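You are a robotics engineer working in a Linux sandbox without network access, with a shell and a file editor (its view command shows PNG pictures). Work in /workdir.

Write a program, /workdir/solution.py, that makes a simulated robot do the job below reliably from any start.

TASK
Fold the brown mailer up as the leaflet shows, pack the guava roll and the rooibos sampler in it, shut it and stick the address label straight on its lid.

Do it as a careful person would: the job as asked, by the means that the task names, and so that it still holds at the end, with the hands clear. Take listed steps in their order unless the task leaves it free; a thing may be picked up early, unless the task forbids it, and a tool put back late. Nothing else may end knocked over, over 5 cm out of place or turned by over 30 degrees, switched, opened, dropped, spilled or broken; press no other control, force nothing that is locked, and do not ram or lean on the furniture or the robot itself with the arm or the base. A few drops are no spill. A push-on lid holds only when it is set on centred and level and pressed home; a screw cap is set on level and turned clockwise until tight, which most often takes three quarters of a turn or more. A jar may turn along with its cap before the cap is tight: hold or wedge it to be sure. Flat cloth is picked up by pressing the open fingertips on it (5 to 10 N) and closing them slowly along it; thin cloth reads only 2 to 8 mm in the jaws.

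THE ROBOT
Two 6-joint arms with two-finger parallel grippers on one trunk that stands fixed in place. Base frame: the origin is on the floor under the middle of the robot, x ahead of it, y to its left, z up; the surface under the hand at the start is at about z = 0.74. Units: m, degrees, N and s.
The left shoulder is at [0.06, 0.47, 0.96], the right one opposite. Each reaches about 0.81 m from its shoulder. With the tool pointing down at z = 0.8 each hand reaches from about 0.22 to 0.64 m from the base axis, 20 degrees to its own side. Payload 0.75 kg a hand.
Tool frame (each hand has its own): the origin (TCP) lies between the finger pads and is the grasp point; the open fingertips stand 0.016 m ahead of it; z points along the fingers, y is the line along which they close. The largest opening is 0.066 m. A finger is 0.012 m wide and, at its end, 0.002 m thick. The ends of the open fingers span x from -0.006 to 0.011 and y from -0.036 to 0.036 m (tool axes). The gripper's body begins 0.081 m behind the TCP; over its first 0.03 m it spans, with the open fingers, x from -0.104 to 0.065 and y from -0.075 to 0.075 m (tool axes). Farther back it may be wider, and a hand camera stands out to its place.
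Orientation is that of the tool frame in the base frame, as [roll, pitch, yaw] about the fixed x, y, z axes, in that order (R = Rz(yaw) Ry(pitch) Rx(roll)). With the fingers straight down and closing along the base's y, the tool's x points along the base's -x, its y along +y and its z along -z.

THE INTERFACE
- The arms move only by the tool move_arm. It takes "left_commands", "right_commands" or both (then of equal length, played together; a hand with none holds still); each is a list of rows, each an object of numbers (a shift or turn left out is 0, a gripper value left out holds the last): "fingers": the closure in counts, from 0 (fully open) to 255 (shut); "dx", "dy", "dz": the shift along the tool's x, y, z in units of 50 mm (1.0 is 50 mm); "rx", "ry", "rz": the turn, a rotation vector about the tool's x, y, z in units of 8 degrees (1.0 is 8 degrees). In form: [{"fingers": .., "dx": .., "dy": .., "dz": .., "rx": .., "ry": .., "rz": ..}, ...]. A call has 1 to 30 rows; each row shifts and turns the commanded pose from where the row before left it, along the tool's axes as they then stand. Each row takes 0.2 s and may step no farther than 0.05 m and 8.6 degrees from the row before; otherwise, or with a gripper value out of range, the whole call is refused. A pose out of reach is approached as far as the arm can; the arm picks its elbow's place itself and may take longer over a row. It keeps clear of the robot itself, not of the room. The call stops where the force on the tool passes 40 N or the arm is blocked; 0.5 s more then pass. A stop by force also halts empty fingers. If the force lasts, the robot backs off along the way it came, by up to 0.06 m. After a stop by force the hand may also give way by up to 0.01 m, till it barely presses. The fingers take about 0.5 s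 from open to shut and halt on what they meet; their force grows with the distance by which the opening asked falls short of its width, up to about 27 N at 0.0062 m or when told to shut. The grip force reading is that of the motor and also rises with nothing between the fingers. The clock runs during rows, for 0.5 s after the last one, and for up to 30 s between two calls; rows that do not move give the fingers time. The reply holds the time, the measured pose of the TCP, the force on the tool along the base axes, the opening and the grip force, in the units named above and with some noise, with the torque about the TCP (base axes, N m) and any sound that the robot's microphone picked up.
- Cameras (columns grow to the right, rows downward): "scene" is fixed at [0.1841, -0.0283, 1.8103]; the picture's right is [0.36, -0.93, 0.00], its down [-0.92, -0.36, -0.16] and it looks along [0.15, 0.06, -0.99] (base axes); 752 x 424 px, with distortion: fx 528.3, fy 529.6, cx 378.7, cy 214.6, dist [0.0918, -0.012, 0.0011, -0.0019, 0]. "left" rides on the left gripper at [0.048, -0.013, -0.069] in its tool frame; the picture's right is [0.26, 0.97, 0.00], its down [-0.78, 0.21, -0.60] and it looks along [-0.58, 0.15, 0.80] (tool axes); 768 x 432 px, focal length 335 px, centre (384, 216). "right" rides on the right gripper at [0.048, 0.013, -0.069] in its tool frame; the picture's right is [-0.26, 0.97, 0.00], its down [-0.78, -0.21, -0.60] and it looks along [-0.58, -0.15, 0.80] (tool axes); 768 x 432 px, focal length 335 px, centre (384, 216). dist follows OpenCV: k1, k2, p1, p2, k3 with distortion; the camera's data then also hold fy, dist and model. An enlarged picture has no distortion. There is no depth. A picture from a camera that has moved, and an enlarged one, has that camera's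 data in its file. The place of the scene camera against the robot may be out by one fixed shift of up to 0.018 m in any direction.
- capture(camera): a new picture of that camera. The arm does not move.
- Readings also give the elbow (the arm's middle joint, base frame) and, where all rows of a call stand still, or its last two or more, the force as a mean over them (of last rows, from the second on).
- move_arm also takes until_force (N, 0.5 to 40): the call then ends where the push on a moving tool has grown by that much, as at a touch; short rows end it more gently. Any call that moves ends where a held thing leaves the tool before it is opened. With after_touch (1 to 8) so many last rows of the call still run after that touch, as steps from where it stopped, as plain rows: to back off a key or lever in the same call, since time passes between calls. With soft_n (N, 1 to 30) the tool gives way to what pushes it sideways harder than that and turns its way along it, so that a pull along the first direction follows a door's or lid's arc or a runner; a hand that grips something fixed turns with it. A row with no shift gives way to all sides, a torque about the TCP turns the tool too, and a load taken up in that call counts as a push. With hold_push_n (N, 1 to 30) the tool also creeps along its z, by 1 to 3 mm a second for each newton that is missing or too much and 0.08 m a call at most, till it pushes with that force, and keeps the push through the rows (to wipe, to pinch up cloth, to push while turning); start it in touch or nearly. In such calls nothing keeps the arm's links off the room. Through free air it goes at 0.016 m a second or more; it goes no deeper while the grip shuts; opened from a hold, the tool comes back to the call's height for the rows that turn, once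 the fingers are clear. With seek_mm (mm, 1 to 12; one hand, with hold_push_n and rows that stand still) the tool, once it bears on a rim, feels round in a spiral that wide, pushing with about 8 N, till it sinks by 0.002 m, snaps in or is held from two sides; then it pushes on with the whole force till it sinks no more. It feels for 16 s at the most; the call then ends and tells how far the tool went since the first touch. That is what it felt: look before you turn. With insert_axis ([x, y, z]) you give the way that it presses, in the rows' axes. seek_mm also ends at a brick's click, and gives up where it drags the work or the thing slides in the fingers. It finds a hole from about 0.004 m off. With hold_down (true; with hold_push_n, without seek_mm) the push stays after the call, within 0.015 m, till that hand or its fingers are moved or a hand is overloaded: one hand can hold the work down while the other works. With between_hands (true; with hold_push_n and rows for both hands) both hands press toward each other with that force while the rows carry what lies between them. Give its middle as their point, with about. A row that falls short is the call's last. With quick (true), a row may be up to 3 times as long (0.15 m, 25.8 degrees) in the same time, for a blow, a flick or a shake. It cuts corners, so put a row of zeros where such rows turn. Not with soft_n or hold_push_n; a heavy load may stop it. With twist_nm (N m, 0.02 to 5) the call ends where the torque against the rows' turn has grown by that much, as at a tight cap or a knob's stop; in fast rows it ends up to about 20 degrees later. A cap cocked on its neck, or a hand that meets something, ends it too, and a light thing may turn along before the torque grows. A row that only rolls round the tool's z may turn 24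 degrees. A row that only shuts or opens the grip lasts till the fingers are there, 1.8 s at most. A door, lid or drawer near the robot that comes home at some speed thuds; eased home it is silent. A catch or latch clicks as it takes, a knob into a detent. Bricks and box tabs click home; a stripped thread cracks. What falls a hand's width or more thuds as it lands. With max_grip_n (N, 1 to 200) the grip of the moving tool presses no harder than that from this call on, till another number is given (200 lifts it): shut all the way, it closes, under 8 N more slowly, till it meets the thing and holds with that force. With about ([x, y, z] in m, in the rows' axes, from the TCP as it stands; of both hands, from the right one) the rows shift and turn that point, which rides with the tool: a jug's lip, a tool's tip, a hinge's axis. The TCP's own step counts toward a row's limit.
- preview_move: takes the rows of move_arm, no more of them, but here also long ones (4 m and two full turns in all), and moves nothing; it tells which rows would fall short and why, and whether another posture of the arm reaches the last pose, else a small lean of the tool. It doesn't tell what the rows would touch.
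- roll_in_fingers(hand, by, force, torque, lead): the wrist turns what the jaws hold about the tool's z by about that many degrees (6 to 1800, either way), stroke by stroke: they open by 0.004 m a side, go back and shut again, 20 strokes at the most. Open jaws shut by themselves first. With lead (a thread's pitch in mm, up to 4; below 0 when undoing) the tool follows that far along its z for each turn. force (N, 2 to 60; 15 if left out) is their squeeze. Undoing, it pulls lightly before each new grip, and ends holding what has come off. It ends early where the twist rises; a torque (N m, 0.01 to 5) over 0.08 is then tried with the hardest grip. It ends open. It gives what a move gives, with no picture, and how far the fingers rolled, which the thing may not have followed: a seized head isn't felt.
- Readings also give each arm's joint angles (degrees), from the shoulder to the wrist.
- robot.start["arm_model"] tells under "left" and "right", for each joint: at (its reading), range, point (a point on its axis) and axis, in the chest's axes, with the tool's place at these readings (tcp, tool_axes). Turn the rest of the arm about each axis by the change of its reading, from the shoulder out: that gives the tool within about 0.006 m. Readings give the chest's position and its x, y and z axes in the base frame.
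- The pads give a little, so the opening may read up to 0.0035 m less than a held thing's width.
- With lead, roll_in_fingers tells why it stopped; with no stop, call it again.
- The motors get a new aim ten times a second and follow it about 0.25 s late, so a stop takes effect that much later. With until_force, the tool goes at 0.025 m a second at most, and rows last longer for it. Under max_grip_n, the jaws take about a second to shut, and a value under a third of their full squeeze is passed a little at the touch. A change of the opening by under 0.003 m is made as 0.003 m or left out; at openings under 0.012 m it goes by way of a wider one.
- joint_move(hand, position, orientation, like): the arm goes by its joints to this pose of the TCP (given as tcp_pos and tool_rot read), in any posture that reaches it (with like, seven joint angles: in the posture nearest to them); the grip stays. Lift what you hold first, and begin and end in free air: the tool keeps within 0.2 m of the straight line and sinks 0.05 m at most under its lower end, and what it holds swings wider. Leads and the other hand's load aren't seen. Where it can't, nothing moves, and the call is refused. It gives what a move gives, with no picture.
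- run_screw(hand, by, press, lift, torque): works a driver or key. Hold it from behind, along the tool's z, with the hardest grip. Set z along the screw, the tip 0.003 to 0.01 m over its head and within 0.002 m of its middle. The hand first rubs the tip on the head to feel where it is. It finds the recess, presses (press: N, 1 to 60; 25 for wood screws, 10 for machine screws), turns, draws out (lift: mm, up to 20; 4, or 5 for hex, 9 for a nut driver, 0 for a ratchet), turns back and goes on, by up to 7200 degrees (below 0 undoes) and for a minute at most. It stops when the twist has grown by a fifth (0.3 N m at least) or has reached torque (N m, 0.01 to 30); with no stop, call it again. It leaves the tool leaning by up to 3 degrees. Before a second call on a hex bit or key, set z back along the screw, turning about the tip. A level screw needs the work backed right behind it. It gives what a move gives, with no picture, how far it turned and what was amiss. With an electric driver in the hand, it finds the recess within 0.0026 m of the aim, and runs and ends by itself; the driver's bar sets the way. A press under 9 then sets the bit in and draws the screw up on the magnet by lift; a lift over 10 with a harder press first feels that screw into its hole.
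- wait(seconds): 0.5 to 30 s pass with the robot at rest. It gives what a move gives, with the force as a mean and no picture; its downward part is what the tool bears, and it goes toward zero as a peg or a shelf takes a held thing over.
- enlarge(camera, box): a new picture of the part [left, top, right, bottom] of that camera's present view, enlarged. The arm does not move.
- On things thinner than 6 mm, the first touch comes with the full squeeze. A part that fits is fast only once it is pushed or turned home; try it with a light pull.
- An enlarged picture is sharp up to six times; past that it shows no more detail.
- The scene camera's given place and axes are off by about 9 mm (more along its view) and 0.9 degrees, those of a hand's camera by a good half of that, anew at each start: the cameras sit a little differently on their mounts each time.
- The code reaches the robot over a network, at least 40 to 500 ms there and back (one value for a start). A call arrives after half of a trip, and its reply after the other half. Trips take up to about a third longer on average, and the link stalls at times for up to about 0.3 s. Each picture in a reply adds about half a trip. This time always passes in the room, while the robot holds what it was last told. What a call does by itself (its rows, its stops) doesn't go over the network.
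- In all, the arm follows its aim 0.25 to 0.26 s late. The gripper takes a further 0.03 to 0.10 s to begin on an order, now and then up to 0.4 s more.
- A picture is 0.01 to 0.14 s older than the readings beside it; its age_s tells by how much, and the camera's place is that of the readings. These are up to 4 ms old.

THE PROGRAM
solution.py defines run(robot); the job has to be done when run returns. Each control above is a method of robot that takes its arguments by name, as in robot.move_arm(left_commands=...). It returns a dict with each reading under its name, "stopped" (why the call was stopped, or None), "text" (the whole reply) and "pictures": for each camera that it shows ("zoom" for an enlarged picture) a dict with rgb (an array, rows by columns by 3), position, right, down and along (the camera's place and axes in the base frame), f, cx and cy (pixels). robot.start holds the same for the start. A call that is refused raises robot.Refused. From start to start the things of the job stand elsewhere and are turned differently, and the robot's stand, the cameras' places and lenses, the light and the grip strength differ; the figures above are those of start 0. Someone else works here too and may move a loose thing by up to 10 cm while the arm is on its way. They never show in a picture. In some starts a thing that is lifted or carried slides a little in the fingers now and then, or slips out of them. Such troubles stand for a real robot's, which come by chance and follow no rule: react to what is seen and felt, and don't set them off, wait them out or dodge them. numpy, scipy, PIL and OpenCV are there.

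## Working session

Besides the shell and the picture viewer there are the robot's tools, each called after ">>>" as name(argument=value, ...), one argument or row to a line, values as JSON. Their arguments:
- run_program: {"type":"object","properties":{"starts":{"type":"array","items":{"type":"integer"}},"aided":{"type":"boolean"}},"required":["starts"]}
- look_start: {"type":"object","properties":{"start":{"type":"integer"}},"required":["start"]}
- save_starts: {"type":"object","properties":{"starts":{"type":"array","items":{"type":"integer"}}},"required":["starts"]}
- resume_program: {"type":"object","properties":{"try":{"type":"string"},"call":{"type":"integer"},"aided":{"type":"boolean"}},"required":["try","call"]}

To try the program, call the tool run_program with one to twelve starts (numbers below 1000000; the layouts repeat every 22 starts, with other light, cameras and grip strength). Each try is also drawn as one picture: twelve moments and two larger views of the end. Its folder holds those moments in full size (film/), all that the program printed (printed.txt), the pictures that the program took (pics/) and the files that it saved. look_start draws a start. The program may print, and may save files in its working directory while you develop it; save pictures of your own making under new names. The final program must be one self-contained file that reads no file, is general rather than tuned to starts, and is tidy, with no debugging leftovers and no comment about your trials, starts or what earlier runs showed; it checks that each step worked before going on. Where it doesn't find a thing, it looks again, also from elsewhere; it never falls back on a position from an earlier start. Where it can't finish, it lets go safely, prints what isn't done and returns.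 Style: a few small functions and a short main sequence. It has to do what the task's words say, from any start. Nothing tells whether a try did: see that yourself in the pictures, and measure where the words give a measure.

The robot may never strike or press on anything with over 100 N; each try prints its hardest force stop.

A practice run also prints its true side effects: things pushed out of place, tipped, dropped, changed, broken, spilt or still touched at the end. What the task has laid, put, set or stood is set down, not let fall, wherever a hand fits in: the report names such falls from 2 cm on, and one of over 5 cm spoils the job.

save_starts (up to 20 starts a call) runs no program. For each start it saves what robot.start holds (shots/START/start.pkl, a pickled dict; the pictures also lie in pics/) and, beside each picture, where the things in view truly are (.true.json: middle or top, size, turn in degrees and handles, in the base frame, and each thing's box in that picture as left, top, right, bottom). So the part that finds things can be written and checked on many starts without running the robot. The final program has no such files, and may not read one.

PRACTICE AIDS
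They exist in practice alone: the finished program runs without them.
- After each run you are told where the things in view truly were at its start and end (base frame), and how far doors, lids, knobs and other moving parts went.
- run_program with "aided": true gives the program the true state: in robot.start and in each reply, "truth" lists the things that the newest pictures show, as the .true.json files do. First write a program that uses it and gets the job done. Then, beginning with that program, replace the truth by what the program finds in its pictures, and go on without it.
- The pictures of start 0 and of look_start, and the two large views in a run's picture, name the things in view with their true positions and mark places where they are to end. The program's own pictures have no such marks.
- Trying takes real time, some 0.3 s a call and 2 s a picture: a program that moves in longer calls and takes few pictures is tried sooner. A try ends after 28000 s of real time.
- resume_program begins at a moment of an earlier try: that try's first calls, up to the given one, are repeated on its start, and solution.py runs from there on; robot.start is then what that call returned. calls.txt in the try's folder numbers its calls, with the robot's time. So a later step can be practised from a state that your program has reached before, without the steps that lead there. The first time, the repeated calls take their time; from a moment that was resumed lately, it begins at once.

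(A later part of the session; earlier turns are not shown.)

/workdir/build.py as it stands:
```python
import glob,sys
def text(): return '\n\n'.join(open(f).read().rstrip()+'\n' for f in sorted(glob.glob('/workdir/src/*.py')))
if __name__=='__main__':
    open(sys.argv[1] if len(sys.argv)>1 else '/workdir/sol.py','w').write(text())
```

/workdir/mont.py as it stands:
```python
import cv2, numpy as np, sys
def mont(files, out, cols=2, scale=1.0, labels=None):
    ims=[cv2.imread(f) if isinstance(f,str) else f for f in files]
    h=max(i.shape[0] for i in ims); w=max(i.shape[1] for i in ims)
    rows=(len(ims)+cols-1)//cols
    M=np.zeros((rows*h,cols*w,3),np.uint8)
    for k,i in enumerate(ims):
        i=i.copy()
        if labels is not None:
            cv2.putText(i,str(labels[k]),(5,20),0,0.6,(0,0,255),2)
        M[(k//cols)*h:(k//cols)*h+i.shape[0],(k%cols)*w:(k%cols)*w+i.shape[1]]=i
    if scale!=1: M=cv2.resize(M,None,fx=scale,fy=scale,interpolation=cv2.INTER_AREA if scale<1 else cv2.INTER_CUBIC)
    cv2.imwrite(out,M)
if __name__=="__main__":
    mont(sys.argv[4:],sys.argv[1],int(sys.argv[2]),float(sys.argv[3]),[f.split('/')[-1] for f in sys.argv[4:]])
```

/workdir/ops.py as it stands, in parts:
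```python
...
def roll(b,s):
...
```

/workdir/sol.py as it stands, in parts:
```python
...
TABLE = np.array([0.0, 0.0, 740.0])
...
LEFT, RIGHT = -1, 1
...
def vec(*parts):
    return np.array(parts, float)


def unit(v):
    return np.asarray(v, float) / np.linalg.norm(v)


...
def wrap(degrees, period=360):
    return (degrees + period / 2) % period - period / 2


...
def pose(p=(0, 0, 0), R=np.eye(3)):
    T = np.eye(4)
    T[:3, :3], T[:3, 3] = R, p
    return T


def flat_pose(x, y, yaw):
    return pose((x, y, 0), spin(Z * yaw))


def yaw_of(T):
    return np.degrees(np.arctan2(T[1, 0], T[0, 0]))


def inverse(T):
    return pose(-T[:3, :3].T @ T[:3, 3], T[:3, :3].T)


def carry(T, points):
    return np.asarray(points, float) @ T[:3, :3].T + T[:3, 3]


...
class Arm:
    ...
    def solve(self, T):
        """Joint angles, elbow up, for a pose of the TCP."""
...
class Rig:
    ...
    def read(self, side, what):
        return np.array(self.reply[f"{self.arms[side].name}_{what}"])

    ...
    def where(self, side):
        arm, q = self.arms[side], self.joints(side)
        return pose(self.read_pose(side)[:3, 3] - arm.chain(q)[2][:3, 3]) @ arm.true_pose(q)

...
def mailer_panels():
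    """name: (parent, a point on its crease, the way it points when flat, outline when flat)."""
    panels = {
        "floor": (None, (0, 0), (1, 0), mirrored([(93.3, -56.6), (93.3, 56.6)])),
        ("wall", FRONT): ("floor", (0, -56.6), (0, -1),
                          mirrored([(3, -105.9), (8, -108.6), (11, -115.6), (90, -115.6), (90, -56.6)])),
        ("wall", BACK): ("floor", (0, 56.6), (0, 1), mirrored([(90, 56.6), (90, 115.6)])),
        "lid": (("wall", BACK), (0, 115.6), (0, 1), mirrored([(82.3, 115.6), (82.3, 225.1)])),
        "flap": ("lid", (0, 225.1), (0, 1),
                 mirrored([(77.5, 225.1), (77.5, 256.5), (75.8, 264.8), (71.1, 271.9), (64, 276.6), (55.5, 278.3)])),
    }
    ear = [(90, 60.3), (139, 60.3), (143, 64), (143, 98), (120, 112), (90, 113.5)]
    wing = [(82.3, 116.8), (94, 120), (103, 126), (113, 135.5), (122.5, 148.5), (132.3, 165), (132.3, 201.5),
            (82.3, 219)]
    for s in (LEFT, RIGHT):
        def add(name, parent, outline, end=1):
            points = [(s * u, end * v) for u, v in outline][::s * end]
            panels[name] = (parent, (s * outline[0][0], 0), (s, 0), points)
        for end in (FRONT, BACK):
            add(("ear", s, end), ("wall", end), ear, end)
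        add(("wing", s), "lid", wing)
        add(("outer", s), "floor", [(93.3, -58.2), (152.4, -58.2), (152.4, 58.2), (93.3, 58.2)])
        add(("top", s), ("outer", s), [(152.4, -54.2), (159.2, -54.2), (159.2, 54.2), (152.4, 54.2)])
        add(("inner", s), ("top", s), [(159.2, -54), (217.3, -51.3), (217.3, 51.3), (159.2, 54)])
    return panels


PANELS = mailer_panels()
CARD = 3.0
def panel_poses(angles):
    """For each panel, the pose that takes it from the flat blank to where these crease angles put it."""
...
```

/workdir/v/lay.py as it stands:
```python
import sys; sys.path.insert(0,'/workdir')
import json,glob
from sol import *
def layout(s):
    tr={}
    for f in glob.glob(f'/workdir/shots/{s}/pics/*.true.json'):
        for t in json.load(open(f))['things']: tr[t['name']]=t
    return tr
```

>>> run_program(
  starts=[21,17,44,5,9,11,2],
  aided=true,
)

```text
start 21: the program ran to its end; ended at 111 s after 41 calls; force stops 0; side effects: none; picture: runs/057_start21/film.png
truly, at the start (base frame, m): brown mailer middle [0.325, -0.013, 0.741], turned -91.0 degrees; guava roll middle [0.374, 0.287, 0.748], turned 177.0 degrees; brown mailer inside top [0.329, -0.013, 0.743], turned -91.0 degrees; rooibos sampler middle [0.407, 0.42, 0.749], turned 110.0 degrees; address label middle [0.282, -0.319, 0.815], turned -119.0 degrees; brown mailer right outer wall middle [0.322, -0.136, 0.741], turned to -0.0 degrees (shut 90.0, open 0.0); brown mailer back wall middle [0.411, -0.015, 0.741], turned to -0.0 degrees (shut 90.0, open 0.0); brown mailer right back ear middle [0.407, -0.13, 0.741], turned to 0.0 degrees (shut 90.0, open 0.0); brown mailer right wall top middle [0.322, -0.169, 0.741], turned to 0.0 degrees (shut 90.0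, open 0.0); brown mailer front wall middle [0.239, -0.011, 0.741], turned to 0.0 degrees (shut 90.0, open 0.0); brown mailer right front ear middle [0.238, -0.126, 0.741], turned to -0.0 degrees (shut 90.0, open 0.0); brown mailer right inner wall middle [0.321, -0.201, 0.741], turned to 0.0 degrees (shut 90.0, open 0.0); brown mailer right lid wing middle [0.494, -0.12, 0.741], turned to 0.0 degrees (shut 90.0, open 0.0); brown mailer lid middle [0.496, -0.017, 0.741], turned to -0.0 degrees (shut 90.0, open 0.0); brown mailer left outer wall middle [0.328, 0.11, 0.741], turned to -0.0 degrees (shut 90.0, open 0.0); brown mailer left back ear middle [0.412, 0.1, 0.741], turned to 0.0 degrees (shut 90.0, open 0.0)
truly, at the end (base frame, m): brown mailer middle [0.325, -0.013, 0.741], turned -91.0 degrees; guava roll middle [0.374, 0.287, 0.748], turned 177.0 degrees; brown mailer inside top [0.329, -0.013, 0.743], turned -91.0 degrees; rooibos sampler middle [0.407, 0.42, 0.749], turned 110.0 degrees; address label middle [0.282, -0.319, 0.815], turned -119.0 degrees; white plug middle [0.263, 0.526, 0.746], turned -177.0 degrees; blue plug middle [0.192, 0.551, 0.746], turned -177.0 degrees; label feeder middle [0.319, -0.34, 0.777], turned -119.0 degrees; brown mailer right inner wall middle [0.321, -0.201, 0.741], turned to 0.0 degrees (shut 90.0, open 0.0); brown mailer left inner wall middle [0.329, 0.175, 0.741], turned to 0.0 degrees (shut 90.0, open 0.0); brown mailer right wall top middle [0.322, -0.169, 0.741], turned to 0.0 degrees (shut 90.0, open 0.0)
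truly, parts that move: brown mailer right outer wall turns from 90 (shut) to 0 (open) degrees: -0 at the start, -0 to -0 on the way, -0 at the end; brown mailer back wall turns from 90 (shut) to 0 (open) degrees: -0 at the start, -0 to -0 on the way, -0 at the end; brown mailer right back ear turns from 90 (shut) to 0 (open) degrees: 0 at the start, 0 to 0 on the way, 0 at the end; brown mailer right wall top turns from 90 (shut) to 0 (open) degrees: 0 at the start, 0 to 0 on the way, 0 at the end; brown mailer front wall turns from 90 (shut) to 0 (open) degrees: 0 at the start, 0 to 0 on the way, 0 at the end; brown mailer right front ear turns from 90 (shut) to 0 (open) degrees: -0 at the start, -0 to -0 on the way, -0 at the end; brown mailer right inner wall turns from 90 (shut) to 0 (open) degrees: 0 at the start, 0 to 0 on the way, 0 at the end; brown mailer right lid wing turns from 90 (shut) to 0 (open) degrees: 0 at the start, 0 to 0 on the way, 0 at the end

start 17: the program ran to its end; ended at 109 s after 41 calls; force stops 0; side effects: none; picture: runs/057_start17/film.png
truly, at the start (base frame, m): brown mailer middle [0.325, -0.055, 0.741], turned -121.0 degrees; guava roll middle [0.546, 0.155, 0.748], turned 113.0 degrees; brown mailer inside top [0.329, -0.057, 0.743], turned -121.0 degrees; rooibos sampler middle [0.43, 0.278, 0.749], turned -130.0 degrees; address label middle [0.299, -0.433, 0.815], turned -87.0 degrees; brown mailer left front ear middle [0.311, 0.087, 0.741], turned to -0.0 degrees (shut 90.0, open 0.0); brown mailer left inner wall middle [0.421, 0.107, 0.741], turned to 0.0 degrees (shut 90.0, open 0.0); brown mailer left wall top middle [0.405, 0.079, 0.741], turned to 0.0 degrees (shut 90.0, open 0.0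); brown mailer left outer wall middle [0.388, 0.051, 0.741], turned to -0.0 degrees (shut 90.0, open 0.0); brown mailer right back ear middle [0.339, -0.197, 0.741], turned to 0.0 degrees (shut 90.0, open 0.0); brown mailer right outer wall middle [0.262, -0.161, 0.741], turned to -0.0 degrees (shut 90.0, open 0.0); brown mailer right wall top middle [0.246, -0.189, 0.741], turned to 0.0 degrees (shut 90.0, open 0.0); brown mailer back wall middle [0.399, -0.099, 0.741], turned to -0.0 degrees (shut 90.0, open 0.0); brown mailer right inner wall middle [0.229, -0.217, 0.741], turned to 0.0 degrees (shut 90.0, open 0.0); brown mailer right lid wing middle [0.42, -0.232, 0.741], turned to 0.0 degrees (shut 90.0, open 0.0); brown mailer right front ear middle [0.194, -0.11, 0.741], turned to -0.0 degrees (shut 90.0, open 0.0)
truly, at the end (base frame, m): brown mailer middle [0.325, -0.055, 0.741], turned -121.0 degrees; guava roll middle [0.546, 0.155, 0.748], turned 113.0 degrees; brown mailer inside top [0.329, -0.057, 0.743], turned -121.0 degrees; rooibos sampler middle [0.43, 0.278, 0.749], turned -130.0 degrees; address label middle [0.299, -0.433, 0.815], turned -87.0 degrees; label feeder middle [0.341, -0.431, 0.777], turned -87.0 degrees; blue plug middle [0.335, 0.421, 0.746], turned 169.0 degrees; white plug middle [0.398, 0.379, 0.746], turned 169.0 degrees; brown mailer right inner wall middle [0.229, -0.217, 0.741], turned to 0.0 degrees (shut 90.0, open 0.0); brown mailer right lid wing middle [0.42, -0.232, 0.741], turned to 0.0 degrees (shut 90.0, open 0.0); brown mailer right back ear middle [0.339, -0.197, 0.741], turned to 0.0 degrees (shut 90.0, open 0.0); brown mailer right wall top middle [0.246, -0.189, 0.741], turned to 0.0 degrees (shut 90.0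, open 0.0)
truly, parts that move: brown mailer left front ear turns from 90 (shut) to 0 (open) degrees: -0 at the start, -0 to -0 on the way, -0 at the end; brown mailer left inner wall turns from 90 (shut) to 0 (open) degrees: 0 at the start, 0 to 0 on the way, 0 at the end; brown mailer left wall top turns from 90 (shut) to 0 (open) degrees: 0 at the start, 0 to 0 on the way, 0 at the end; brown mailer left outer wall turns from 90 (shut) to 0 (open) degrees: -0 at the start, -0 to -0 on the way, -0 at the end; brown mailer right back ear turns from 90 (shut) to 0 (open) degrees: 0 at the start, 0 to 0 on the way, 0 at the end; brown mailer right outer wall turns from 90 (shut) to 0 (open) degrees: -0 at the start, -0 to -0 on the way, -0 at the end; brown mailer right wall top turns from 90 (shut) to 0 (open) degrees: 0 at the start, 0 to 0 on the way, 0 at the end; brown mailer back wall turns from 90 (shut) to 0 (open) degrees: -0 at the start, -0 to -0 on the way, -0 at the end

start 44: the program ran to its end; ended at 110 s after 41 calls; force stops 0; side effects: none; picture: runs/057_start44/film.png
truly, at the start (base frame, m): brown mailer middle [0.295, 0.048, 0.741], turned -63.0 degrees; guava roll middle [0.387, 0.362, 0.748], turned -71.0 degrees; brown mailer inside top [0.299, 0.05, 0.743], turned -63.0 degrees; rooibos sampler middle [0.238, 0.34, 0.749], turned -42.0 degrees; address label middle [0.528, -0.259, 0.815], turned -108.0 degrees; brown mailer left lid wing middle [0.401, 0.218, 0.741], turned to 0.0 degrees (shut 90.0, open 0.0); dryer leaflet middle [0.662, 0.338, 0.873], turned 101.0 degrees; brown mailer right front ear middle [0.272, -0.092, 0.741], turned to -0.0 degrees (shut 90.0, open 0.0); brown mailer right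 outer wall middle [0.351, -0.061, 0.741], turned to -0.0 degrees (shut 90.0, open 0.0); brown mailer front wall middle [0.219, 0.01, 0.741], turned to 0.0 degrees (shut 90.0, open 0.0); brown mailer right wall top middle [0.366, -0.091, 0.741], turned to 0.0 degrees (shut 90.0, open 0.0); brown mailer left back ear middle [0.319, 0.189, 0.741], turned to 0.0 degrees (shut 90.0, open 0.0); brown mailer right inner wall middle [0.38, -0.12, 0.741], turned to 0.0 degrees (shut 90.0, open 0.0); brown mailer tuck flap middle [0.52, 0.162, 0.741], turned to -0.0 degrees (shut 90.0, open 0.0); brown mailer right back ear middle [0.423, -0.016, 0.741], turned to 0.0 degrees (shut 90.0, open 0.0); brown mailer back wall middle [0.372, 0.087, 0.741], turned to -0.0 degrees (shut 90.0, open 0.0)
truly, at the end (base frame, m): brown mailer middle [0.295, 0.048, 0.741], turned -63.0 degrees; guava roll middle [0.387, 0.362, 0.748], turned -71.0 degrees; brown mailer inside top [0.299, 0.05, 0.743], turned -63.0 degrees; rooibos sampler middle [0.238, 0.34, 0.749], turned -42.0 degrees; address label middle [0.528, -0.259, 0.815], turned -108.0 degrees; white plug middle [0.201, 0.549, 0.746], turned -169.0 degrees; brown mailer left inner wall middle [0.21, 0.216, 0.741], turned to 0.0 degrees (shut 90.0, open 0.0); brown mailer left lid wing middle [0.401, 0.218, 0.741], turned to 0.0 degrees (shut 90.0, open 0.0); brown mailer left back ear middle [0.319, 0.189, 0.741], turned to 0.0 degrees (shut 90.0, open 0.0); brown mailer left wall top middle [0.225, 0.187, 0.741], turned to 0.0 degrees (shut 90.0, open 0.0); label feeder middle [0.568, -0.272, 0.777], turned -108.0 degrees
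truly, parts that move: brown mailer left lid wing turns from 90 (shut) to 0 (open) degrees: 0 at the start, 0 to 0 on the way, 0 at the end; brown mailer right front ear turns from 90 (shut) to 0 (open) degrees: -0 at the start, -0 to -0 on the way, -0 at the end; brown mailer right outer wall turns from 90 (shut) to 0 (open) degrees: -0 at the start, -0 to -0 on the way, -0 at the end; brown mailer front wall turns from 90 (shut) to 0 (open) degrees: 0 at the start, 0 to 0 on the way, 0 at the end; brown mailer right wall top turns from 90 (shut) to 0 (open) degrees: 0 at the start, 0 to 0 on the way, 0 at the end; brown mailer left back ear turns from 90 (shut) to 0 (open) degrees: 0 at the start, 0 to 0 on the way, 0 at the end; brown mailer right inner wall turns from 90 (shut) to 0 (open) degrees: 0 at the start, 0 to 0 on the way, 0 at the end; brown mailer tuck flap turns from 90 (shut) to 0 (open) degrees: -0 at the start, -0 to -0 on the way, -0 at the end

start 5: the program ran to its end; ended at 112 s after 41 calls; force stops 0; side effects: none; picture: runs/057_start5/film.png
truly, at the start (base frame, m): brown mailer middle [0.284, -0.131, 0.741], turned -119.0 degrees; guava roll middle [0.528, 0.207, 0.748], turned 27.0 degrees; brown mailer inside top [0.287, -0.133, 0.743], turned -119.0 degrees; rooibos sampler middle [0.323, 0.231, 0.749], turned -140.0 degrees; address label middle [0.296, -0.539, 0.815], turned -101.0 degrees; brown mailer right lid wing middle [0.385, -0.304, 0.741], turned to 0.0 degrees (shut 90.0, open 0.0); brown mailer right back ear middle [0.303, -0.273, 0.741], turned to 0.0 degrees (shut 90.0, open 0.0); brown mailer left front ear middle [0.265, 0.01, 0.741], turned to -0.0 degrees (shut 90.0, open 0.0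); brown mailer lid middle [0.434, -0.213, 0.741], turned to -0.0 degrees (shut 90.0, open 0.0); brown mailer left wall top middle [0.359, 0.005, 0.741], turned to 0.0 degrees (shut 90.0, open 0.0); brown mailer left outer wall middle [0.343, -0.023, 0.741], turned to -0.0 degrees (shut 90.0, open 0.0); brown mailer left inner wall middle [0.374, 0.034, 0.741], turned to 0.0 degrees (shut 90.0, open 0.0); brown mailer back wall middle [0.36, -0.173, 0.741], turned to -0.0 degrees (shut 90.0, open 0.0); brown mailer tuck flap middle [0.504, -0.252, 0.741], turned to -0.0 degrees (shut 90.0, open 0.0); brown mailer right outer wall middle [0.225, -0.239, 0.741], turned to -0.0 degrees (shut 90.0, open 0.0); brown mailer right wall top middle [0.209, -0.268, 0.741], turned to 0.0 degrees (shut 90.0, open 0.0)
truly, at the end (base frame, m): brown mailer middle [0.284, -0.131, 0.741], turned -119.0 degrees; guava roll middle [0.528, 0.207, 0.748], turned 27.0 degrees; brown mailer inside top [0.287, -0.133, 0.743], turned -119.0 degrees; rooibos sampler middle [0.323, 0.231, 0.749], turned -140.0 degrees; address label middle [0.296, -0.539, 0.815], turned -101.0 degrees; label feeder middle [0.338, -0.547, 0.777], turned -101.0 degrees; blue plug middle [0.317, 0.396, 0.746], turned 170.0 degrees; white plug middle [0.381, 0.356, 0.746], turned 170.0 degrees; brown mailer right inner wall middle [0.194, -0.296, 0.741], turned to 0.0 degrees (shut 90.0, open 0.0); brown mailer right lid wing middle [0.385, -0.304, 0.741], turned to 0.0 degrees (shut 90.0, open 0.0); brown mailer right back ear middle [0.303, -0.273, 0.741], turned to 0.0 degrees (shut 90.0, open 0.0); brown mailer right wall top middle [0.209, -0.268, 0.741], turned to 0.0 degrees (shut 90.0, open 0.0); brown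 mailer right outer wall middle [0.225, -0.239, 0.741], turned to -0.0 degrees (shut 90.0, open 0.0)
truly, parts that move: brown mailer right lid wing turns from 90 (shut) to 0 (open) degrees: 0 at the start, 0 to 0 on the way, 0 at the end; brown mailer right back ear turns from 90 (shut) to 0 (open) degrees: 0 at the start, 0 to 0 on the way, 0 at the end; brown mailer left front ear turns from 90 (shut) to 0 (open) degrees: -0 at the start, -0 to -0 on the way, -0 at the end; brown mailer lid turns from 90 (shut) to 0 (open) degrees: -0 at the start, -0 to -0 on the way, -0 at the end; brown mailer left wall top turns from 90 (shut) to 0 (open) degrees: 0 at the start, 0 to 0 on the way, 0 at the end; brown mailer left outer wall turns from 90 (shut) to 0 (open) degrees: -0 at the start, -0 to -0 on the way, -0 at the end; brown mailer left inner wall turns from 90 (shut) to 0 (open) degrees: 0 at the start, 0 to 0 on the way, 0 at the end; brown mailer back wall turns from 90 (shut) to 0 (open) degrees: -0 at the start, -0 to -0 on the way, -0 at the end

start 9: the program ran to its end; ended at 107 s after 41 calls; force stops 0; side effects: none; picture: runs/057_start9/film.png
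truly, at the start (base frame, m): brown mailer middle [0.284, 0.053, 0.741], turned -93.0 degrees; guava roll middle [0.452, 0.317, 0.748], turned 8.0 degrees; brown mailer inside top [0.288, 0.052, 0.743], turned -93.0 degrees; rooibos sampler middle [0.305, 0.369, 0.749], turned 51.0 degrees; address label middle [0.274, -0.39, 0.815], turned -89.0 degrees; brown mailer right back ear middle [0.363, -0.067, 0.741], turned to 0.0 degrees (shut 90.0, open 0.0); brown mailer right outer wall middle [0.278, -0.07, 0.741], turned to -0.0 degrees (shut 90.0, open 0.0); brown mailer right wall top middle [0.276, -0.103, 0.741], turned to 0.0 degrees (shut 90.0, open 0.0); brown mailer right lid wing middle [0.45, -0.06, 0.741], turned to 0.0 degrees (shut 90.0, open 0.0); brown mailer back wall middle [0.37, 0.048, 0.741], turned to -0.0 degrees (shut 90.0, open 0.0); brown mailer right inner wall middle [0.274, -0.135, 0.741], turned to 0.0 degrees (shut 90.0, open 0.0); brown mailer lid middle [0.454, 0.044, 0.741], turned to -0.0 degrees (shut 90.0, open 0.0); brown mailer right front ear middle [0.193, -0.058, 0.741], turned to -0.0 degrees (shut 90.0, open 0.0); brown mailer front wall middle [0.198, 0.057, 0.741], turned to -0.0 degrees (shut 90.0, open 0.0); brown mailer left inner wall middle [0.294, 0.24, 0.741], turned to 0.0 degrees (shut 90.0, open 0.0); brown mailer tuck flap middle [0.535, 0.039, 0.741], turned to -0.0 degrees (shut 90.0, open 0.0)
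truly, at the end (base frame, m): brown mailer middle [0.284, 0.053, 0.741], turned -93.0 degrees; guava roll middle [0.452, 0.317, 0.748], turned 8.0 degrees; brown mailer inside top [0.288, 0.052, 0.743], turned -93.0 degrees; rooibos sampler middle [0.305, 0.369, 0.749], turned 51.0 degrees; address label middle [0.274, -0.39, 0.815], turned -89.0 degrees; label feeder middle [0.316, -0.389, 0.777], turned -89.0 degrees; blue plug middle [0.256, 0.515, 0.746], turned 179.0 degrees; white plug middle [0.325, 0.485, 0.746], turned 179.0 degrees; red plug middle [0.293, 0.676, 0.746], turned 179.0 degrees; brown mailer left inner wall middle [0.294, 0.24, 0.741], turned to 0.0 degrees (shut 90.0, open 0.0); brown mailer left wall top middle [0.292, 0.208, 0.741], turned to 0.0 degrees (shut 90.0, open 0.0); brown mailer left outer wall middle [0.291, 0.175, 0.741], turned to -0.0 degrees (shut 90.0, open 0.0); brown mailer left front ear middle [0.206, 0.172, 0.741], turned to -0.0 degrees (shut 90.0, open 0.0)
truly, parts that move: brown mailer right back ear turns from 90 (shut) to 0 (open) degrees: 0 at the start, 0 to 0 on the way, 0 at the end; brown mailer right outer wall turns from 90 (shut) to 0 (open) degrees: -0 at the start, -0 to -0 on the way, -0 at the end; brown mailer right wall top turns from 90 (shut) to 0 (open) degrees: 0 at the start, 0 to 0 on the way, 0 at the end; brown mailer right lid wing turns from 90 (shut) to 0 (open) degrees: 0 at the start, 0 to 0 on the way, 0 at the end; brown mailer back wall turns from 90 (shut) to 0 (open) degrees: -0 at the start, -0 to -0 on the way, -0 at the end; brown mailer right inner wall turns from 90 (shut) to 0 (open) degrees: 0 at the start, 0 to 0 on the way, 0 at the end; brown mailer lid turns from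 90 (shut) to 0 (open) degrees: -0 at the start, -0 to -0 on the way, -0 at the end; brown mailer right front ear turns from 90 (shut) to 0 (open) degrees: -0 at the start, -0 to -0 on the way, -0 at the end

start 11: the program ran to its end; ended at 108 s after 41 calls; force stops 0; side effects: none; picture: runs/057_start11/film.png
truly, at the start (base frame, m): brown mailer middle [0.374, -0.088, 0.741], turned -135.0 degrees; guava roll middle [0.558, 0.133, 0.748], turned -28.0 degrees; brown mailer inside top [0.377, -0.091, 0.743], turned -135.0 degrees; rooibos sampler middle [0.495, 0.256, 0.749], turned -71.0 degrees; address label middle [0.325, -0.38, 0.815], turned -110.0 degrees; brown mailer right lid wing middle [0.421, -0.283, 0.741], turned to 0.0 degrees (shut 90.0, open 0.0); label feeder middle [0.365, -0.395, 0.777], turned -110.0 degrees; brown mailer right back ear middle [0.352, -0.229, 0.741], turned to 0.0 degrees (shut 90.0, open 0.0); brown mailer lid middle [0.494, -0.209, 0.741], turned to -0.0 degrees (shut 90.0, open 0.0); brown mailer back wall middle [0.435, -0.149, 0.741], turned to -0.0 degrees (shut 90.0, open 0.0); brown mailer tuck flap middle [0.551, -0.267, 0.741], turned to -0.0 degrees (shut 90.0, open 0.0); brown mailer right outer wall middle [0.287, -0.175, 0.741], turned to -0.0 degrees (shut 90.0, open 0.0); brown mailer right wall top middle [0.263, -0.198, 0.741], turned to 0.0 degrees (shut 90.0, open 0.0); brown mailer right inner wall middle [0.24, -0.22, 0.741], turned to 0.0 degrees (shut 90.0, open 0.0); brown mailer left lid wing middle [0.568, -0.137, 0.741], turned to 0.0 degrees (shut 90.0, open 0.0); brown mailer left front ear middle [0.396, 0.053, 0.741], turned to -0.0 degrees (shut 90.0,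 open 0.0)
truly, at the end (base frame, m): brown mailer middle [0.374, -0.088, 0.741], turned -135.0 degrees; guava roll middle [0.558, 0.133, 0.748], turned -28.0 degrees; brown mailer inside top [0.377, -0.091, 0.743], turned -135.0 degrees; rooibos sampler middle [0.495, 0.256, 0.749], turned -71.0 degrees; address label middle [0.325, -0.38, 0.815], turned -110.0 degrees; label feeder middle [0.365, -0.395, 0.777], turned -110.0 degrees; blue plug middle [0.37, 0.52, 0.746], turned 169.0 degrees; white plug middle [0.433, 0.479, 0.746], turned 169.0 degrees; red plug middle [0.434, 0.673, 0.746], turned 169.0 degrees; brown mailer right lid wing middle [0.421, -0.283, 0.741], turned to 0.0 degrees (shut 90.0, open 0.0); brown mailer right back ear middle [0.352, -0.229, 0.741], turned to 0.0 degrees (shut 90.0, open 0.0); brown mailer right inner wall middle [0.24, -0.22, 0.741], turned to 0.0 degrees (shut 90.0, open 0.0); brown mailer right wall top middle [0.263, -0.198, 0.741], turned to 0.0 degrees (shut 90.0, open 0.0); brown mailer right outer wall middle [0.287, -0.175, 0.741], turned to -0.0 degrees (shut 90.0, open 0.0)
truly, parts that move: brown mailer right lid wing turns from 90 (shut) to 0 (open) degrees: 0 at the start, 0 to 0 on the way, 0 at the end; brown mailer right back ear turns from 90 (shut) to 0 (open) degrees: 0 at the start, 0 to 0 on the way, 0 at the end; brown mailer lid turns from 90 (shut) to 0 (open) degrees: -0 at the start, -0 to -0 on the way, -0 at the end; brown mailer back wall turns from 90 (shut) to 0 (open) degrees: -0 at the start, -0 to -0 on the way, -0 at the end; brown mailer tuck flap turns from 90 (shut) to 0 (open) degrees: -0 at the start, -0 to -0 on the way, -0 at the end; brown mailer right outer wall turns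 from 90 (shut) to 0 (open) degrees: -0 at the start, -0 to -0 on the way, -0 at the end; brown mailer right wall top turns from 90 (shut) to 0 (open) degrees: 0 at the start, 0 to 0 on the way, 0 at the end; brown mailer right inner wall turns from 90 (shut) to 0 (open) degrees: 0 at the start, 0 to 0 on the way, 0 at the end

start 2: the program ran to its end; ended at 108 s after 41 calls; force stops 0; side effects: none; picture: runs/057_start2/film.png
truly, at the start (base frame, m): brown mailer middle [0.355, -0.009, 0.741], turned -117.0 degrees; guava roll middle [0.417, 0.327, 0.748], turned 60.0 degrees; brown mailer inside top [0.359, -0.011, 0.743], turned -117.0 degrees; rooibos sampler middle [0.297, 0.241, 0.749], turned -104.0 degrees; address label middle [0.305, -0.417, 0.815], turned -74.0 degrees; brown mailer left front ear middle [0.333, 0.132, 0.741], turned to -0.0 degrees (shut 90.0, open 0.0); brown mailer left inner wall middle [0.442, 0.158, 0.741], turned to 0.0 degrees (shut 90.0, open 0.0); brown mailer left wall top middle [0.427, 0.129, 0.741], turned to 0.0 degrees (shut 90.0, open 0.0); brown mailer right outer wall middle [0.299, -0.119, 0.741], turned to -0.0 degrees (shut 90.0, open 0.0); brown mailer left outer wall middle [0.412, 0.1, 0.741], turned to -0.0 degrees (shut 90.0, open 0.0); brown mailer right back ear middle [0.378, -0.15, 0.741], turned to 0.0 degrees (shut 90.0, open 0.0); brown mailer right wall top middle [0.284, -0.148, 0.741], turned to 0.0 degrees (shut 90.0, open 0.0); brown mailer right inner wall middle [0.269, -0.177, 0.741], turned to 0.0 degrees (shut 90.0, open 0.0); brown mailer back wall middle [0.432, -0.049, 0.741], turned to -0.0 degrees (shut 90.0, open 0.0); brown mailer right front ear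 middle [0.227, -0.072, 0.741], turned to -0.0 degrees (shut 90.0, open 0.0); brown mailer right lid wing middle [0.46, -0.18, 0.741], turned to 0.0 degrees (shut 90.0, open 0.0)
truly, at the end (base frame, m): brown mailer middle [0.355, -0.009, 0.741], turned -117.0 degrees; guava roll middle [0.417, 0.327, 0.748], turned 60.0 degrees; brown mailer inside top [0.359, -0.011, 0.743], turned -117.0 degrees; rooibos sampler middle [0.297, 0.241, 0.749], turned -104.0 degrees; address label middle [0.305, -0.417, 0.815], turned -74.0 degrees; label feeder middle [0.345, -0.405, 0.777], turned -74.0 degrees; white plug middle [0.274, 0.466, 0.746], turned -179.0 degrees; blue plug middle [0.204, 0.493, 0.746], turned -179.0 degrees; red plug middle [0.236, 0.655, 0.746], turned -179.0 degrees; brown mailer right inner wall middle [0.269, -0.177, 0.741], turned to 0.0 degrees (shut 90.0, open 0.0)
truly, parts that move: brown mailer left front ear turns from 90 (shut) to 0 (open) degrees: -0 at the start, -0 to -0 on the way, -0 at the end; brown mailer left inner wall turns from 90 (shut) to 0 (open) degrees: 0 at the start, 0 to 0 on the way, 0 at the end; brown mailer left wall top turns from 90 (shut) to 0 (open) degrees: 0 at the start, 0 to 0 on the way, 0 at the end; brown mailer right outer wall turns from 90 (shut) to 0 (open) degrees: -0 at the start, -0 to -0 on the way, -0 at the end; brown mailer left outer wall turns from 90 (shut) to 0 (open) degrees: -0 at the start, -0 to -0 on the way, -0 at the end; brown mailer right back ear turns from 90 (shut) to 0 (open) degrees: 0 at the start, 0 to 0 on the way, 0 at the end; brown mailer right wall top turns from 90 (shut) to 0 (open) degrees: 0 at the start, 0 to 0 on the way, 0 at the end; brown mailer right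 inner wall turns from 90 (shut) to 0 (open) degrees: 0 at the start, 0 to 0 on the way, 0 at the end
```

```bash
cd /workdir && cp solution.py v/s_survey.py
python - <<'E'
import pickle,numpy as np
from mont import mont
S=pickle.load(open('runs/057_start5/shots.pkl','rb'))
ims=[x['pic']['rgb'] for x in S[3:]]+[pickle.load(open(f'runs/057_start{s}/shots.pkl','rb'))[1]['pic']['rgb'] for s in(5,44,11,2)]
print([i.shape for i in ims[-4:]])
mont([np.ascontiguousarray(i[:432,:768,::-1]) for i in ims],'v/last.png',4,.5)
E
```

```text
[(421, 752, 3), (421, 752, 3), (421, 752, 3), (421, 752, 3)]
```

View /workdir/v/last.png

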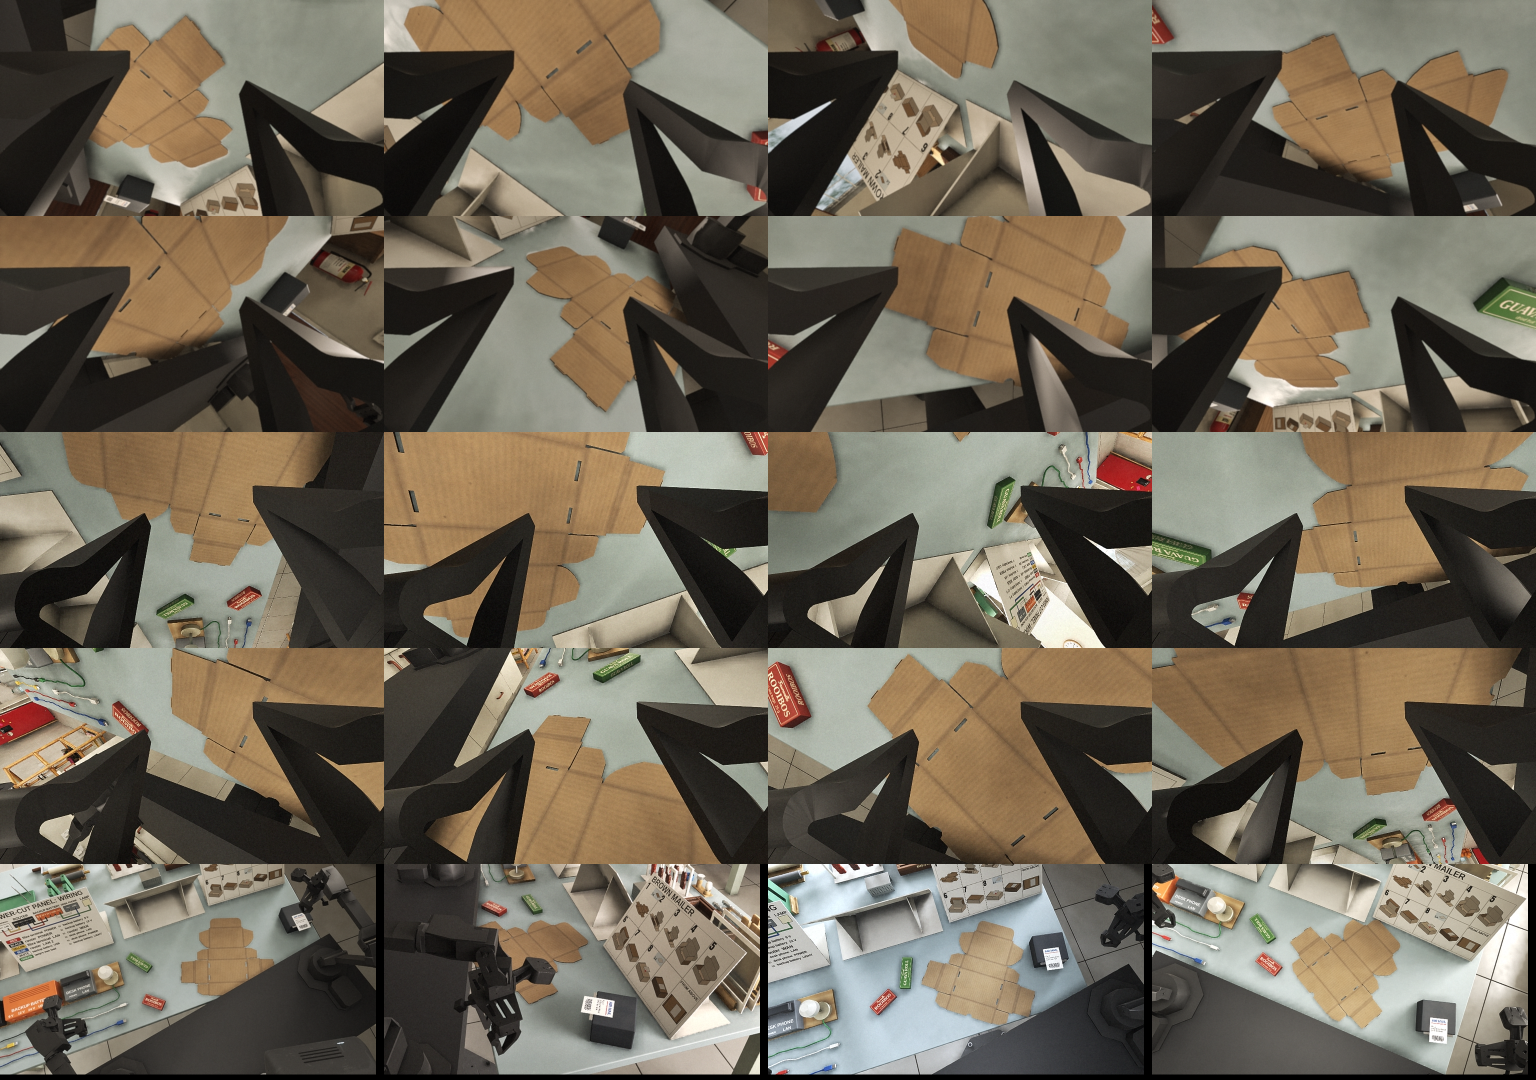

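```bash
cd /workdir && python - <<'E'
s=open('src/c_mailer.py').read()
s=s.replace('''        add(("inner", s), ("top", s), [(159.2, -54), (217.3, -51.3), (217.3, 51.3), (159.2, 54)])''','''        add(("inner", s), ("top", s), inner + [(u, -v) for u, v in inner[::-1]])''')
s=s.replace('''    for s in (LEFT, RIGHT):
        def add''','''    inner = [(159.2, -54), (217.3, -51.3), (217.3, -40), (220.3, -38.5), (220.3, -21), (217.3, -19.5)]
    for s in (LEFT, RIGHT):
        def add''')
s+='''

def mailer_solids(angles):
    poses = panel_poses(angles)
    return [(poses[name], np.array(outline), CARD) for name, (_, _, _, outline) in PANELS.items()]


def block(length, width, foot, top):
    outline = vec(length, width) / 2 * [(1, -1), (1, 1), (-1, 1), (-1, -1)]
    return [(pose(Z * foot), outline, top - foot)]


def placed(T, solids):
    """A solid is a prism: its pose, its anticlockwise outline and its thickness."""
    return [(T @ S, outline, thickness) for S, outline, thickness in solids]
'''
open('src/c_mailer.py','w').write(s)
E
cat > src/d_seeing.py <<'E'
# ---------------------------------------------------------------- seeing
# A "looks" function scores colours: about 1 on the thing, -1 on what lies round it, 0 on what may hide it.

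def ramp(value, low, high):
    return np.clip((value - low) / (high - low), 0, 1)


def card_looks(r, g, b):
    brown = ((r - b) / (r + g + b + 30) - 0.06) / 0.09
    pack = np.maximum(ramp(r - g - 1.8 * (g - b), 5, 20), ramp(g - r, -4, 4))
    return np.minimum(brown, 1.5) * np.where(brown > 0, ramp(r, 35, 55) * (1 - pack), ramp(g, 70, 100))


def green_looks(r, g, b):
    green = np.clip(((g - np.maximum(r, b)) / (g + 20) - 0.1) / 0.1, -1, 1.5)
    return green * np.where(green > 0, ramp(g, 20, 40), ramp(g, 70, 100))


def red_looks(r, g, b):
    red = np.clip(((r - g - np.abs(g - b)) / (r + 20) - 0.15) / 0.2, -1, 1.5)
    return red * np.where(red > 0, ramp(r, 30, 50), ramp(g, 70, 100))


def white_looks(r, g, b):
    return (np.minimum(r, b) - 115) / 70


def dark_looks(r, g, b):
    return (95 - (r + g) / 2) / 55


class View:
    """A picture without distortion, and where its camera stood."""

    def __init__(self, picture):
        self.rgb = cv2.GaussianBlur(np.asarray(picture["rgb"], np.float32), (0, 0), 0.7)
        axes = np.stack([picture[name] for name in ("right", "down", "along")], 1)
        self.pose = pose(np.array(picture["position"]) * 1000 - TABLE, Rotation.from_matrix(axes).as_matrix())
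        self.focal, self.centre = picture["f"], vec(picture["cx"], picture["cy"]) - 0.5
        self.scored = {}

    def project(self, points):
        q = carry(inverse(self.pose), points)
        return self.centre + self.focal * q[..., :2] / np.maximum(q[..., 2:], 1)

    def scale(self, points):
        """Pixels to the millimetre at these points."""
        return self.focal / np.maximum(carry(inverse(self.pose), points)[..., 2], 30)

    def scores(self, looks):
        if looks not in self.scored:
            self.scored[looks] = looks(*cv2.split(self.rgb))
        return self.scored[looks]

    def sample(self, looks, pixels, order=1):
        return map_coordinates(self.scores(looks), [pixels[..., 1], pixels[..., 0]], order=order)

    def faces(self, solids):
        return [self.project(carry(T, np.c_[outline, np.full(len(outline), w)]))
                for T, outline, thickness in solids for w in (0, thickness)]

    def cover(self, solids, looks):
        """The area that these solids cover and that looks like them, less that which does not, in mm2."""
        mask = np.zeros(self.rgb.shape[:2], np.uint8)
        for face in self.faces(solids):
            cv2.fillPoly(mask, [np.round(face).astype(np.int32)], 1)
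        return np.sum(np.clip(self.scores(looks), -1, 1) * mask) / self.scale(solids[0][0][:3, 3]) ** 2


def inside(points, polygon):
    a, b = polygon, np.roll(polygon, -1, 0)
    x, y = points[:, :1], points[:, 1:]
    crossing = a[:, 0] + (b[:, 0] - a[:, 0]) * (y - a[:, 1]) / (b[:, 1] - a[:, 1] + 1e-9)
    return np.sum(((a[:, 1] > y) != (b[:, 1] > y)) & (x < crossing), 1) % 2 == 1


class Contour:
    """Points along the silhouette of some solids in a view, with their outward normals in the picture."""

    def __init__(self, view, solids, spacing):
        rows = []
        for index, (T, outline, thickness) in enumerate(solids):
            eye = carry(inverse(T), view.pose[:3, 3])
            for a, b in zip(outline, np.roll(outline, -1, 0)):
                count, along = int(np.linalg.norm(b - a) / spacing + 0.3), unit(b - a)
                out = vec(along[1], -along[0])
                w = thickness * ((eye[2] > 0) != ((eye[:2] - a) @ out > 0))
                rows += [(index, *(a + (b - a) * (k + 0.5) / count), w, *along, 0, *out, 0) for k in range(count)]
        rows = np.array(rows)
        self.index, self.local = rows[:, 0].astype(int), rows[:, 1:4]
        pixels = view.project(self.points(solids))
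        along, out = (view.project(self.points(solids, rows[:, k:k + 3])) - pixels for k in (4, 7))
        normals = along[:, ::-1] * [1, -1] / (np.linalg.norm(along, axis=1, keepdims=True) + 1e-9)
        normals *= np.sign(np.sum(normals * out, 1, keepdims=True))
        margin = normals * np.maximum(2, view.scale(self.points(solids)))[:, None]
        faces = view.faces(solids)
        within, near, beyond = (np.any([inside(pixels + k * margin, f) for f in faces], 0) for k in (-1.5, 1, 3))
        keep = within & ~near & ~beyond
        self.index, self.local, self.normals = self.index[keep], self.local[keep], normals[keep]
        self.view, self.targets, self.found = view, None, None

    def points(self, solids, offset=0):
        poses = np.array([T for T, _, _ in solids])[self.index]
        return np.einsum("nij,nj->ni", poses[:, :3, :3], self.local + offset) + poses[:, :3, 3]

    def snap(self, solids, looks, reach):
        """Finds the picture's edge within reach of each point."""
        points = self.points(solids)
        pixels, reach = self.view.project(points), np.clip(reach * self.view.scale(points), 2.5, 45)[:, None]
        steps = np.arange(-48, 48.1, 0.5)
        profile = self.view.sample(looks, pixels[:, None] + steps[:, None] * self.normals[:, None])
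        steps, fall = steps[6:-6], profile[:, 4:-8] - profile[:, 8:-4]
        fitting = (profile[:, :-12] > 0.25) & (profile[:, 12:] < -0.25) & (np.abs(steps) <= reach)
        merit = fall * fitting * (1 - 0.4 * np.abs(steps) / reach)
        peak = np.maximum(fall, 1e-3) ** 2 * (np.abs(steps - steps[merit.argmax(1), None]) <= 2)
        self.targets = pixels + self.normals * (peak @ steps / peak.sum(1))[:, None]
        self.found = merit.max(1, initial=0) > 0.3
        self.slack = reach[:, 0] / 4

    def misses(self, solids):
        return np.sum((self.view.project(self.points(solids)) - self.targets) * self.normals, 1)


def fit(views, looks, model, doubt, spacing=5, reaches=(14, 10, 6, 4, 2.5, 2)):
    """Fits model(x), some solids, to their silhouettes; doubt tells how far each x may lie from zero.

    Returns x, its covariance and the largest share of a silhouette that was seen where the model puts it.
    """
    x, nudges = np.zeros(len(doubt)), 0.01 * np.eye(len(doubt))
    prior = np.diag(1 / np.square(vec(*doubt)))
    for reach in reaches:
        contours = [Contour(view, model(x), spacing) for view in views]
        for contour in contours:
            contour.snap(model(x), looks, reach)
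        for _ in range(3):
            solids, nudged = model(x), [model(x + nudge) for nudge in nudges]
            knowledge, pull, seen = prior.copy(), prior @ x, 0
            for contour in contours:
                misses = contour.misses(solids)
                slopes = np.array([contour.misses(other) - misses for other in nudged]) / 0.01
                weights = contour.found / (1 + (misses / contour.slack) ** 2) / contour.slack ** 2 / 4
                knowledge += (slopes * weights) @ slopes.T
                pull += slopes @ (weights * misses)
                seen = max(seen, np.sum(contour.found & (np.abs(misses) < 3 * contour.slack)) / max(len(misses), 1))
            x -= np.linalg.solve(knowledge, pull)
    return x, np.linalg.inv(knowledge), seen


def search(views, looks, solids, around, span, turns, step):
    """The pose on the table, within span of `around` and turned by one of turns, that suits the views best."""
    shifts = np.stack(np.meshgrid(*(np.arange(-s, s + 1, step) for s in span), 0), -1).reshape(-1, 1, 3)
    best = -np.inf, around
    for turn in turns:
        turned = around @ flat_pose(0, 0, turn)
        merit = np.zeros(len(shifts))
        for view in views:
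            contour = Contour(view, placed(turned, solids), 2 * step)
            points = contour.points(placed(turned, solids))
            pixels, out = view.project(points + shifts), contour.normals * step * view.scale(points)[:, None]
            within, beyond = (np.clip(view.sample(looks, pixels + k * out, 0), -0.6, 0.6) for k in (-1, 1))
            merit += np.sum(within - beyond + 2 * np.maximum(np.minimum(within, -beyond), 0), 1)
        if merit.max() > best[0]:
            best = merit.max(), pose(shifts[merit.argmax(), 0]) @ turned
    return best[1]
E
cat > v/t1.py <<'E'
from lay import *
import pickle,time
from mont import mont
np.set_printoptions(suppress=True,linewidth=220,precision=1)
def draw(view,solids,looks,spacing=5):
    im=np.ascontiguousarray(view.rgb[...,::-1]).astype(np.uint8); c=Contour(view,solids,spacing); c.snap(solids,looks,2)
    for p,ok in zip(view.project(c.points(solids)),c.found): cv2.circle(im,tuple(int(v) for v in np.round(np.clip(p,-999,999)*8)),10,(0,255,0) if ok else (0,0,255),-1,16,3)
    return im
def truth(tr,n): return flat_pose(*np.array(tr[n]['centre'][:2])*1000,tr[n]['yaw'])
def err(A,B,per=360): return vec(*(A[:2,3]-B[:2,3]),wrap(yaw_of(A)-yaw_of(B),per))
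if __name__=='__main__':
  ims=[]
  for s in(21,17,44,5,9,11,2):
    S=pickle.load(open(f'/workdir/runs/057_start{s}/shots.pkl','rb')); v=View(S[1]['pic']); tr=S[1]['truth']; o=[]
    for n,looks,sol_,ar,span,turns,step in(('brown mailer',card_looks,mailer_solids({}),flat_pose(340,0,-90),(140,250),range(-70,71,4),10),('guava roll',green_looks,block(125,40,0,17),flat_pose(400,250,0),(220,260),range(0,180,8),7),('rooibos sampler',red_looks,block(95,46,0,18),flat_pose(400,250,0),(220,260),range(0,180,8),7),('address label',white_looks,block(60,82,75,75.2),flat_pose(400,-380,-90),(220,240),range(-48,49,8),6)):
        t=time.time(); T=search([v],looks,sol_,ar,span,turns,step); t1=time.time()
        x,C,seen=fit([v],looks,lambda x:placed(T@flat_pose(*x),sol_),(20,20,8)); T=T@flat_pose(*x)
        o+=[err(T,truth(tr,n),180),f'{seen:.2f} {t1-t:.1f}+{time.time()-t1:.1f}s']
    print(s,*o)
E
python build.py sol.py; cd v; python t1.py
```

```text
21 [-13.1  -7.7  -0.8] 0.95 0.6+0.1s [-9.2 -5.2 -1. ] 1.00 0.2+0.0s [-8.3 -4.4 -1. ] 1.00 0.2+0.0s [-15.2 -10.6  -0.9] 1.00 0.2+0.0s
17 [38.5 -6.  -0.2] 0.72 0.6+0.1s [42.5 -5.2  0.6] 0.94 0.2+0.0s [40.9 -7.1 -1.2] 0.88 0.2+0.0s [33.  -5.9  0.6] 0.77 0.2+0.0s
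44 [ 7.8  5.3 -0.5] 0.55 0.6+0.1s [ 5.9 12.3  0.3] 0.53 0.2+0.0s [ 5.5 12.9  0.2] 0.69 0.2+0.0s [ 8.7 -7.   0.1] 0.64 0.1+0.0s
5 [  0.1 -17.5   1.1] 0.73 0.5+0.1s [-2.1 -9.6  0.9] 0.98 0.2+0.0s [ -5.  -11.8   0.7] 1.00 0.2+0.0s [  5.4 -23.7   0.5] 0.98 0.1+0.0s
9 [ 18.2 -13.3  -0.5] 0.76 0.5+0.1s [ 20.7 -15.2  -1.2] 0.58 0.2+0.0s [ 21.2 -11.3  -1. ] 0.75 0.1+0.0s [ 14.9 -17.   -0.7] 0.88 0.1+0.0s
11 [-8.7  2.7  0.1] 0.98 0.5+0.1s [-7.4  6.1 -0.1] 1.00 0.2+0.0s [-8.1  6.7  0.2] 1.00 0.2+0.0s [-5.6 -1.6  0.5] 0.89 0.1+0.0s
2 [-11.4  -0.3  -1. ] 0.97 0.5+0.1s [-8.5 -1.9 -0.6] 1.00 0.2+0.0s [-9.2 -0.3 -0.4] 1.00 0.2+0.0s [ 38.  -86.  -15.7] 0.36 0.2+0.0s
```

```bash
cd /workdir && cat > v/t2.py <<'E'
from t1 import *
S=pickle.load(open('/workdir/runs/057_start21/shots.pkl','rb')); ims=[]
for h in('left','right'):
    D=[x for x in S if x['cam']==h]; p=dict(D[0]['pic']); p['rgb']=np.percentile([x['pic']['rgb'] for x in D],65,axis=0)
    v=View(p); print((inverse(D[0]['read'])@v.pose)[:3,3]); m=pickle.load(open('/workdir/cal21.pkl','rb'))[h]; v.pose=pose(m[0]*1000,m[1]); print(v.pose[:3,3],m[2],m[3]*1000)
    for y in(-1,1):
        c=v.project(vec(4,y*36,0)).astype(int); im=cv2.resize((255*(p['rgb']/255)**.6).astype(np.uint8)[c[1]-55:c[1]+55,c[0]-55:c[0]+55,::-1],None,fx=3.5,fy=3.5,interpolation=cv2.INTER_CUBIC)
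        for P,col in(([(-8,33,-10),(-.8,33,15.5),(9.3,33,15.5),(16,33,-10)],(0,255,0)),([(-8,43,-10),(-.8,35,15.5),(9.3,35,15.5),(16,43,-10)],(0,0,255))):
            cv2.polylines(im,[np.round(((v.project(np.array(P)*[1,y,1])-c+55.5)*3.5-.5)*8).astype(np.int32)],False,col,1,16,3)
        ims.append(im)
mont(ims,'/workdir/v/last.png',4)
E
cd v; python t2.py
```

```text
[ 47.1 -12.4 -68.9]
[ 47.7 -15.8 -69. ] [ 1.1  0.2  0.1 -3.8 -0.3 -1.3] [-0.2 -3.5  1.2]
[ 47.8  13.  -69.5]
[ 56.8  11.5 -72.6] [ 0.3  0.3 -0.1 -1.1 -0.4 -2.4] [-0.9  0.2  0.5]
```

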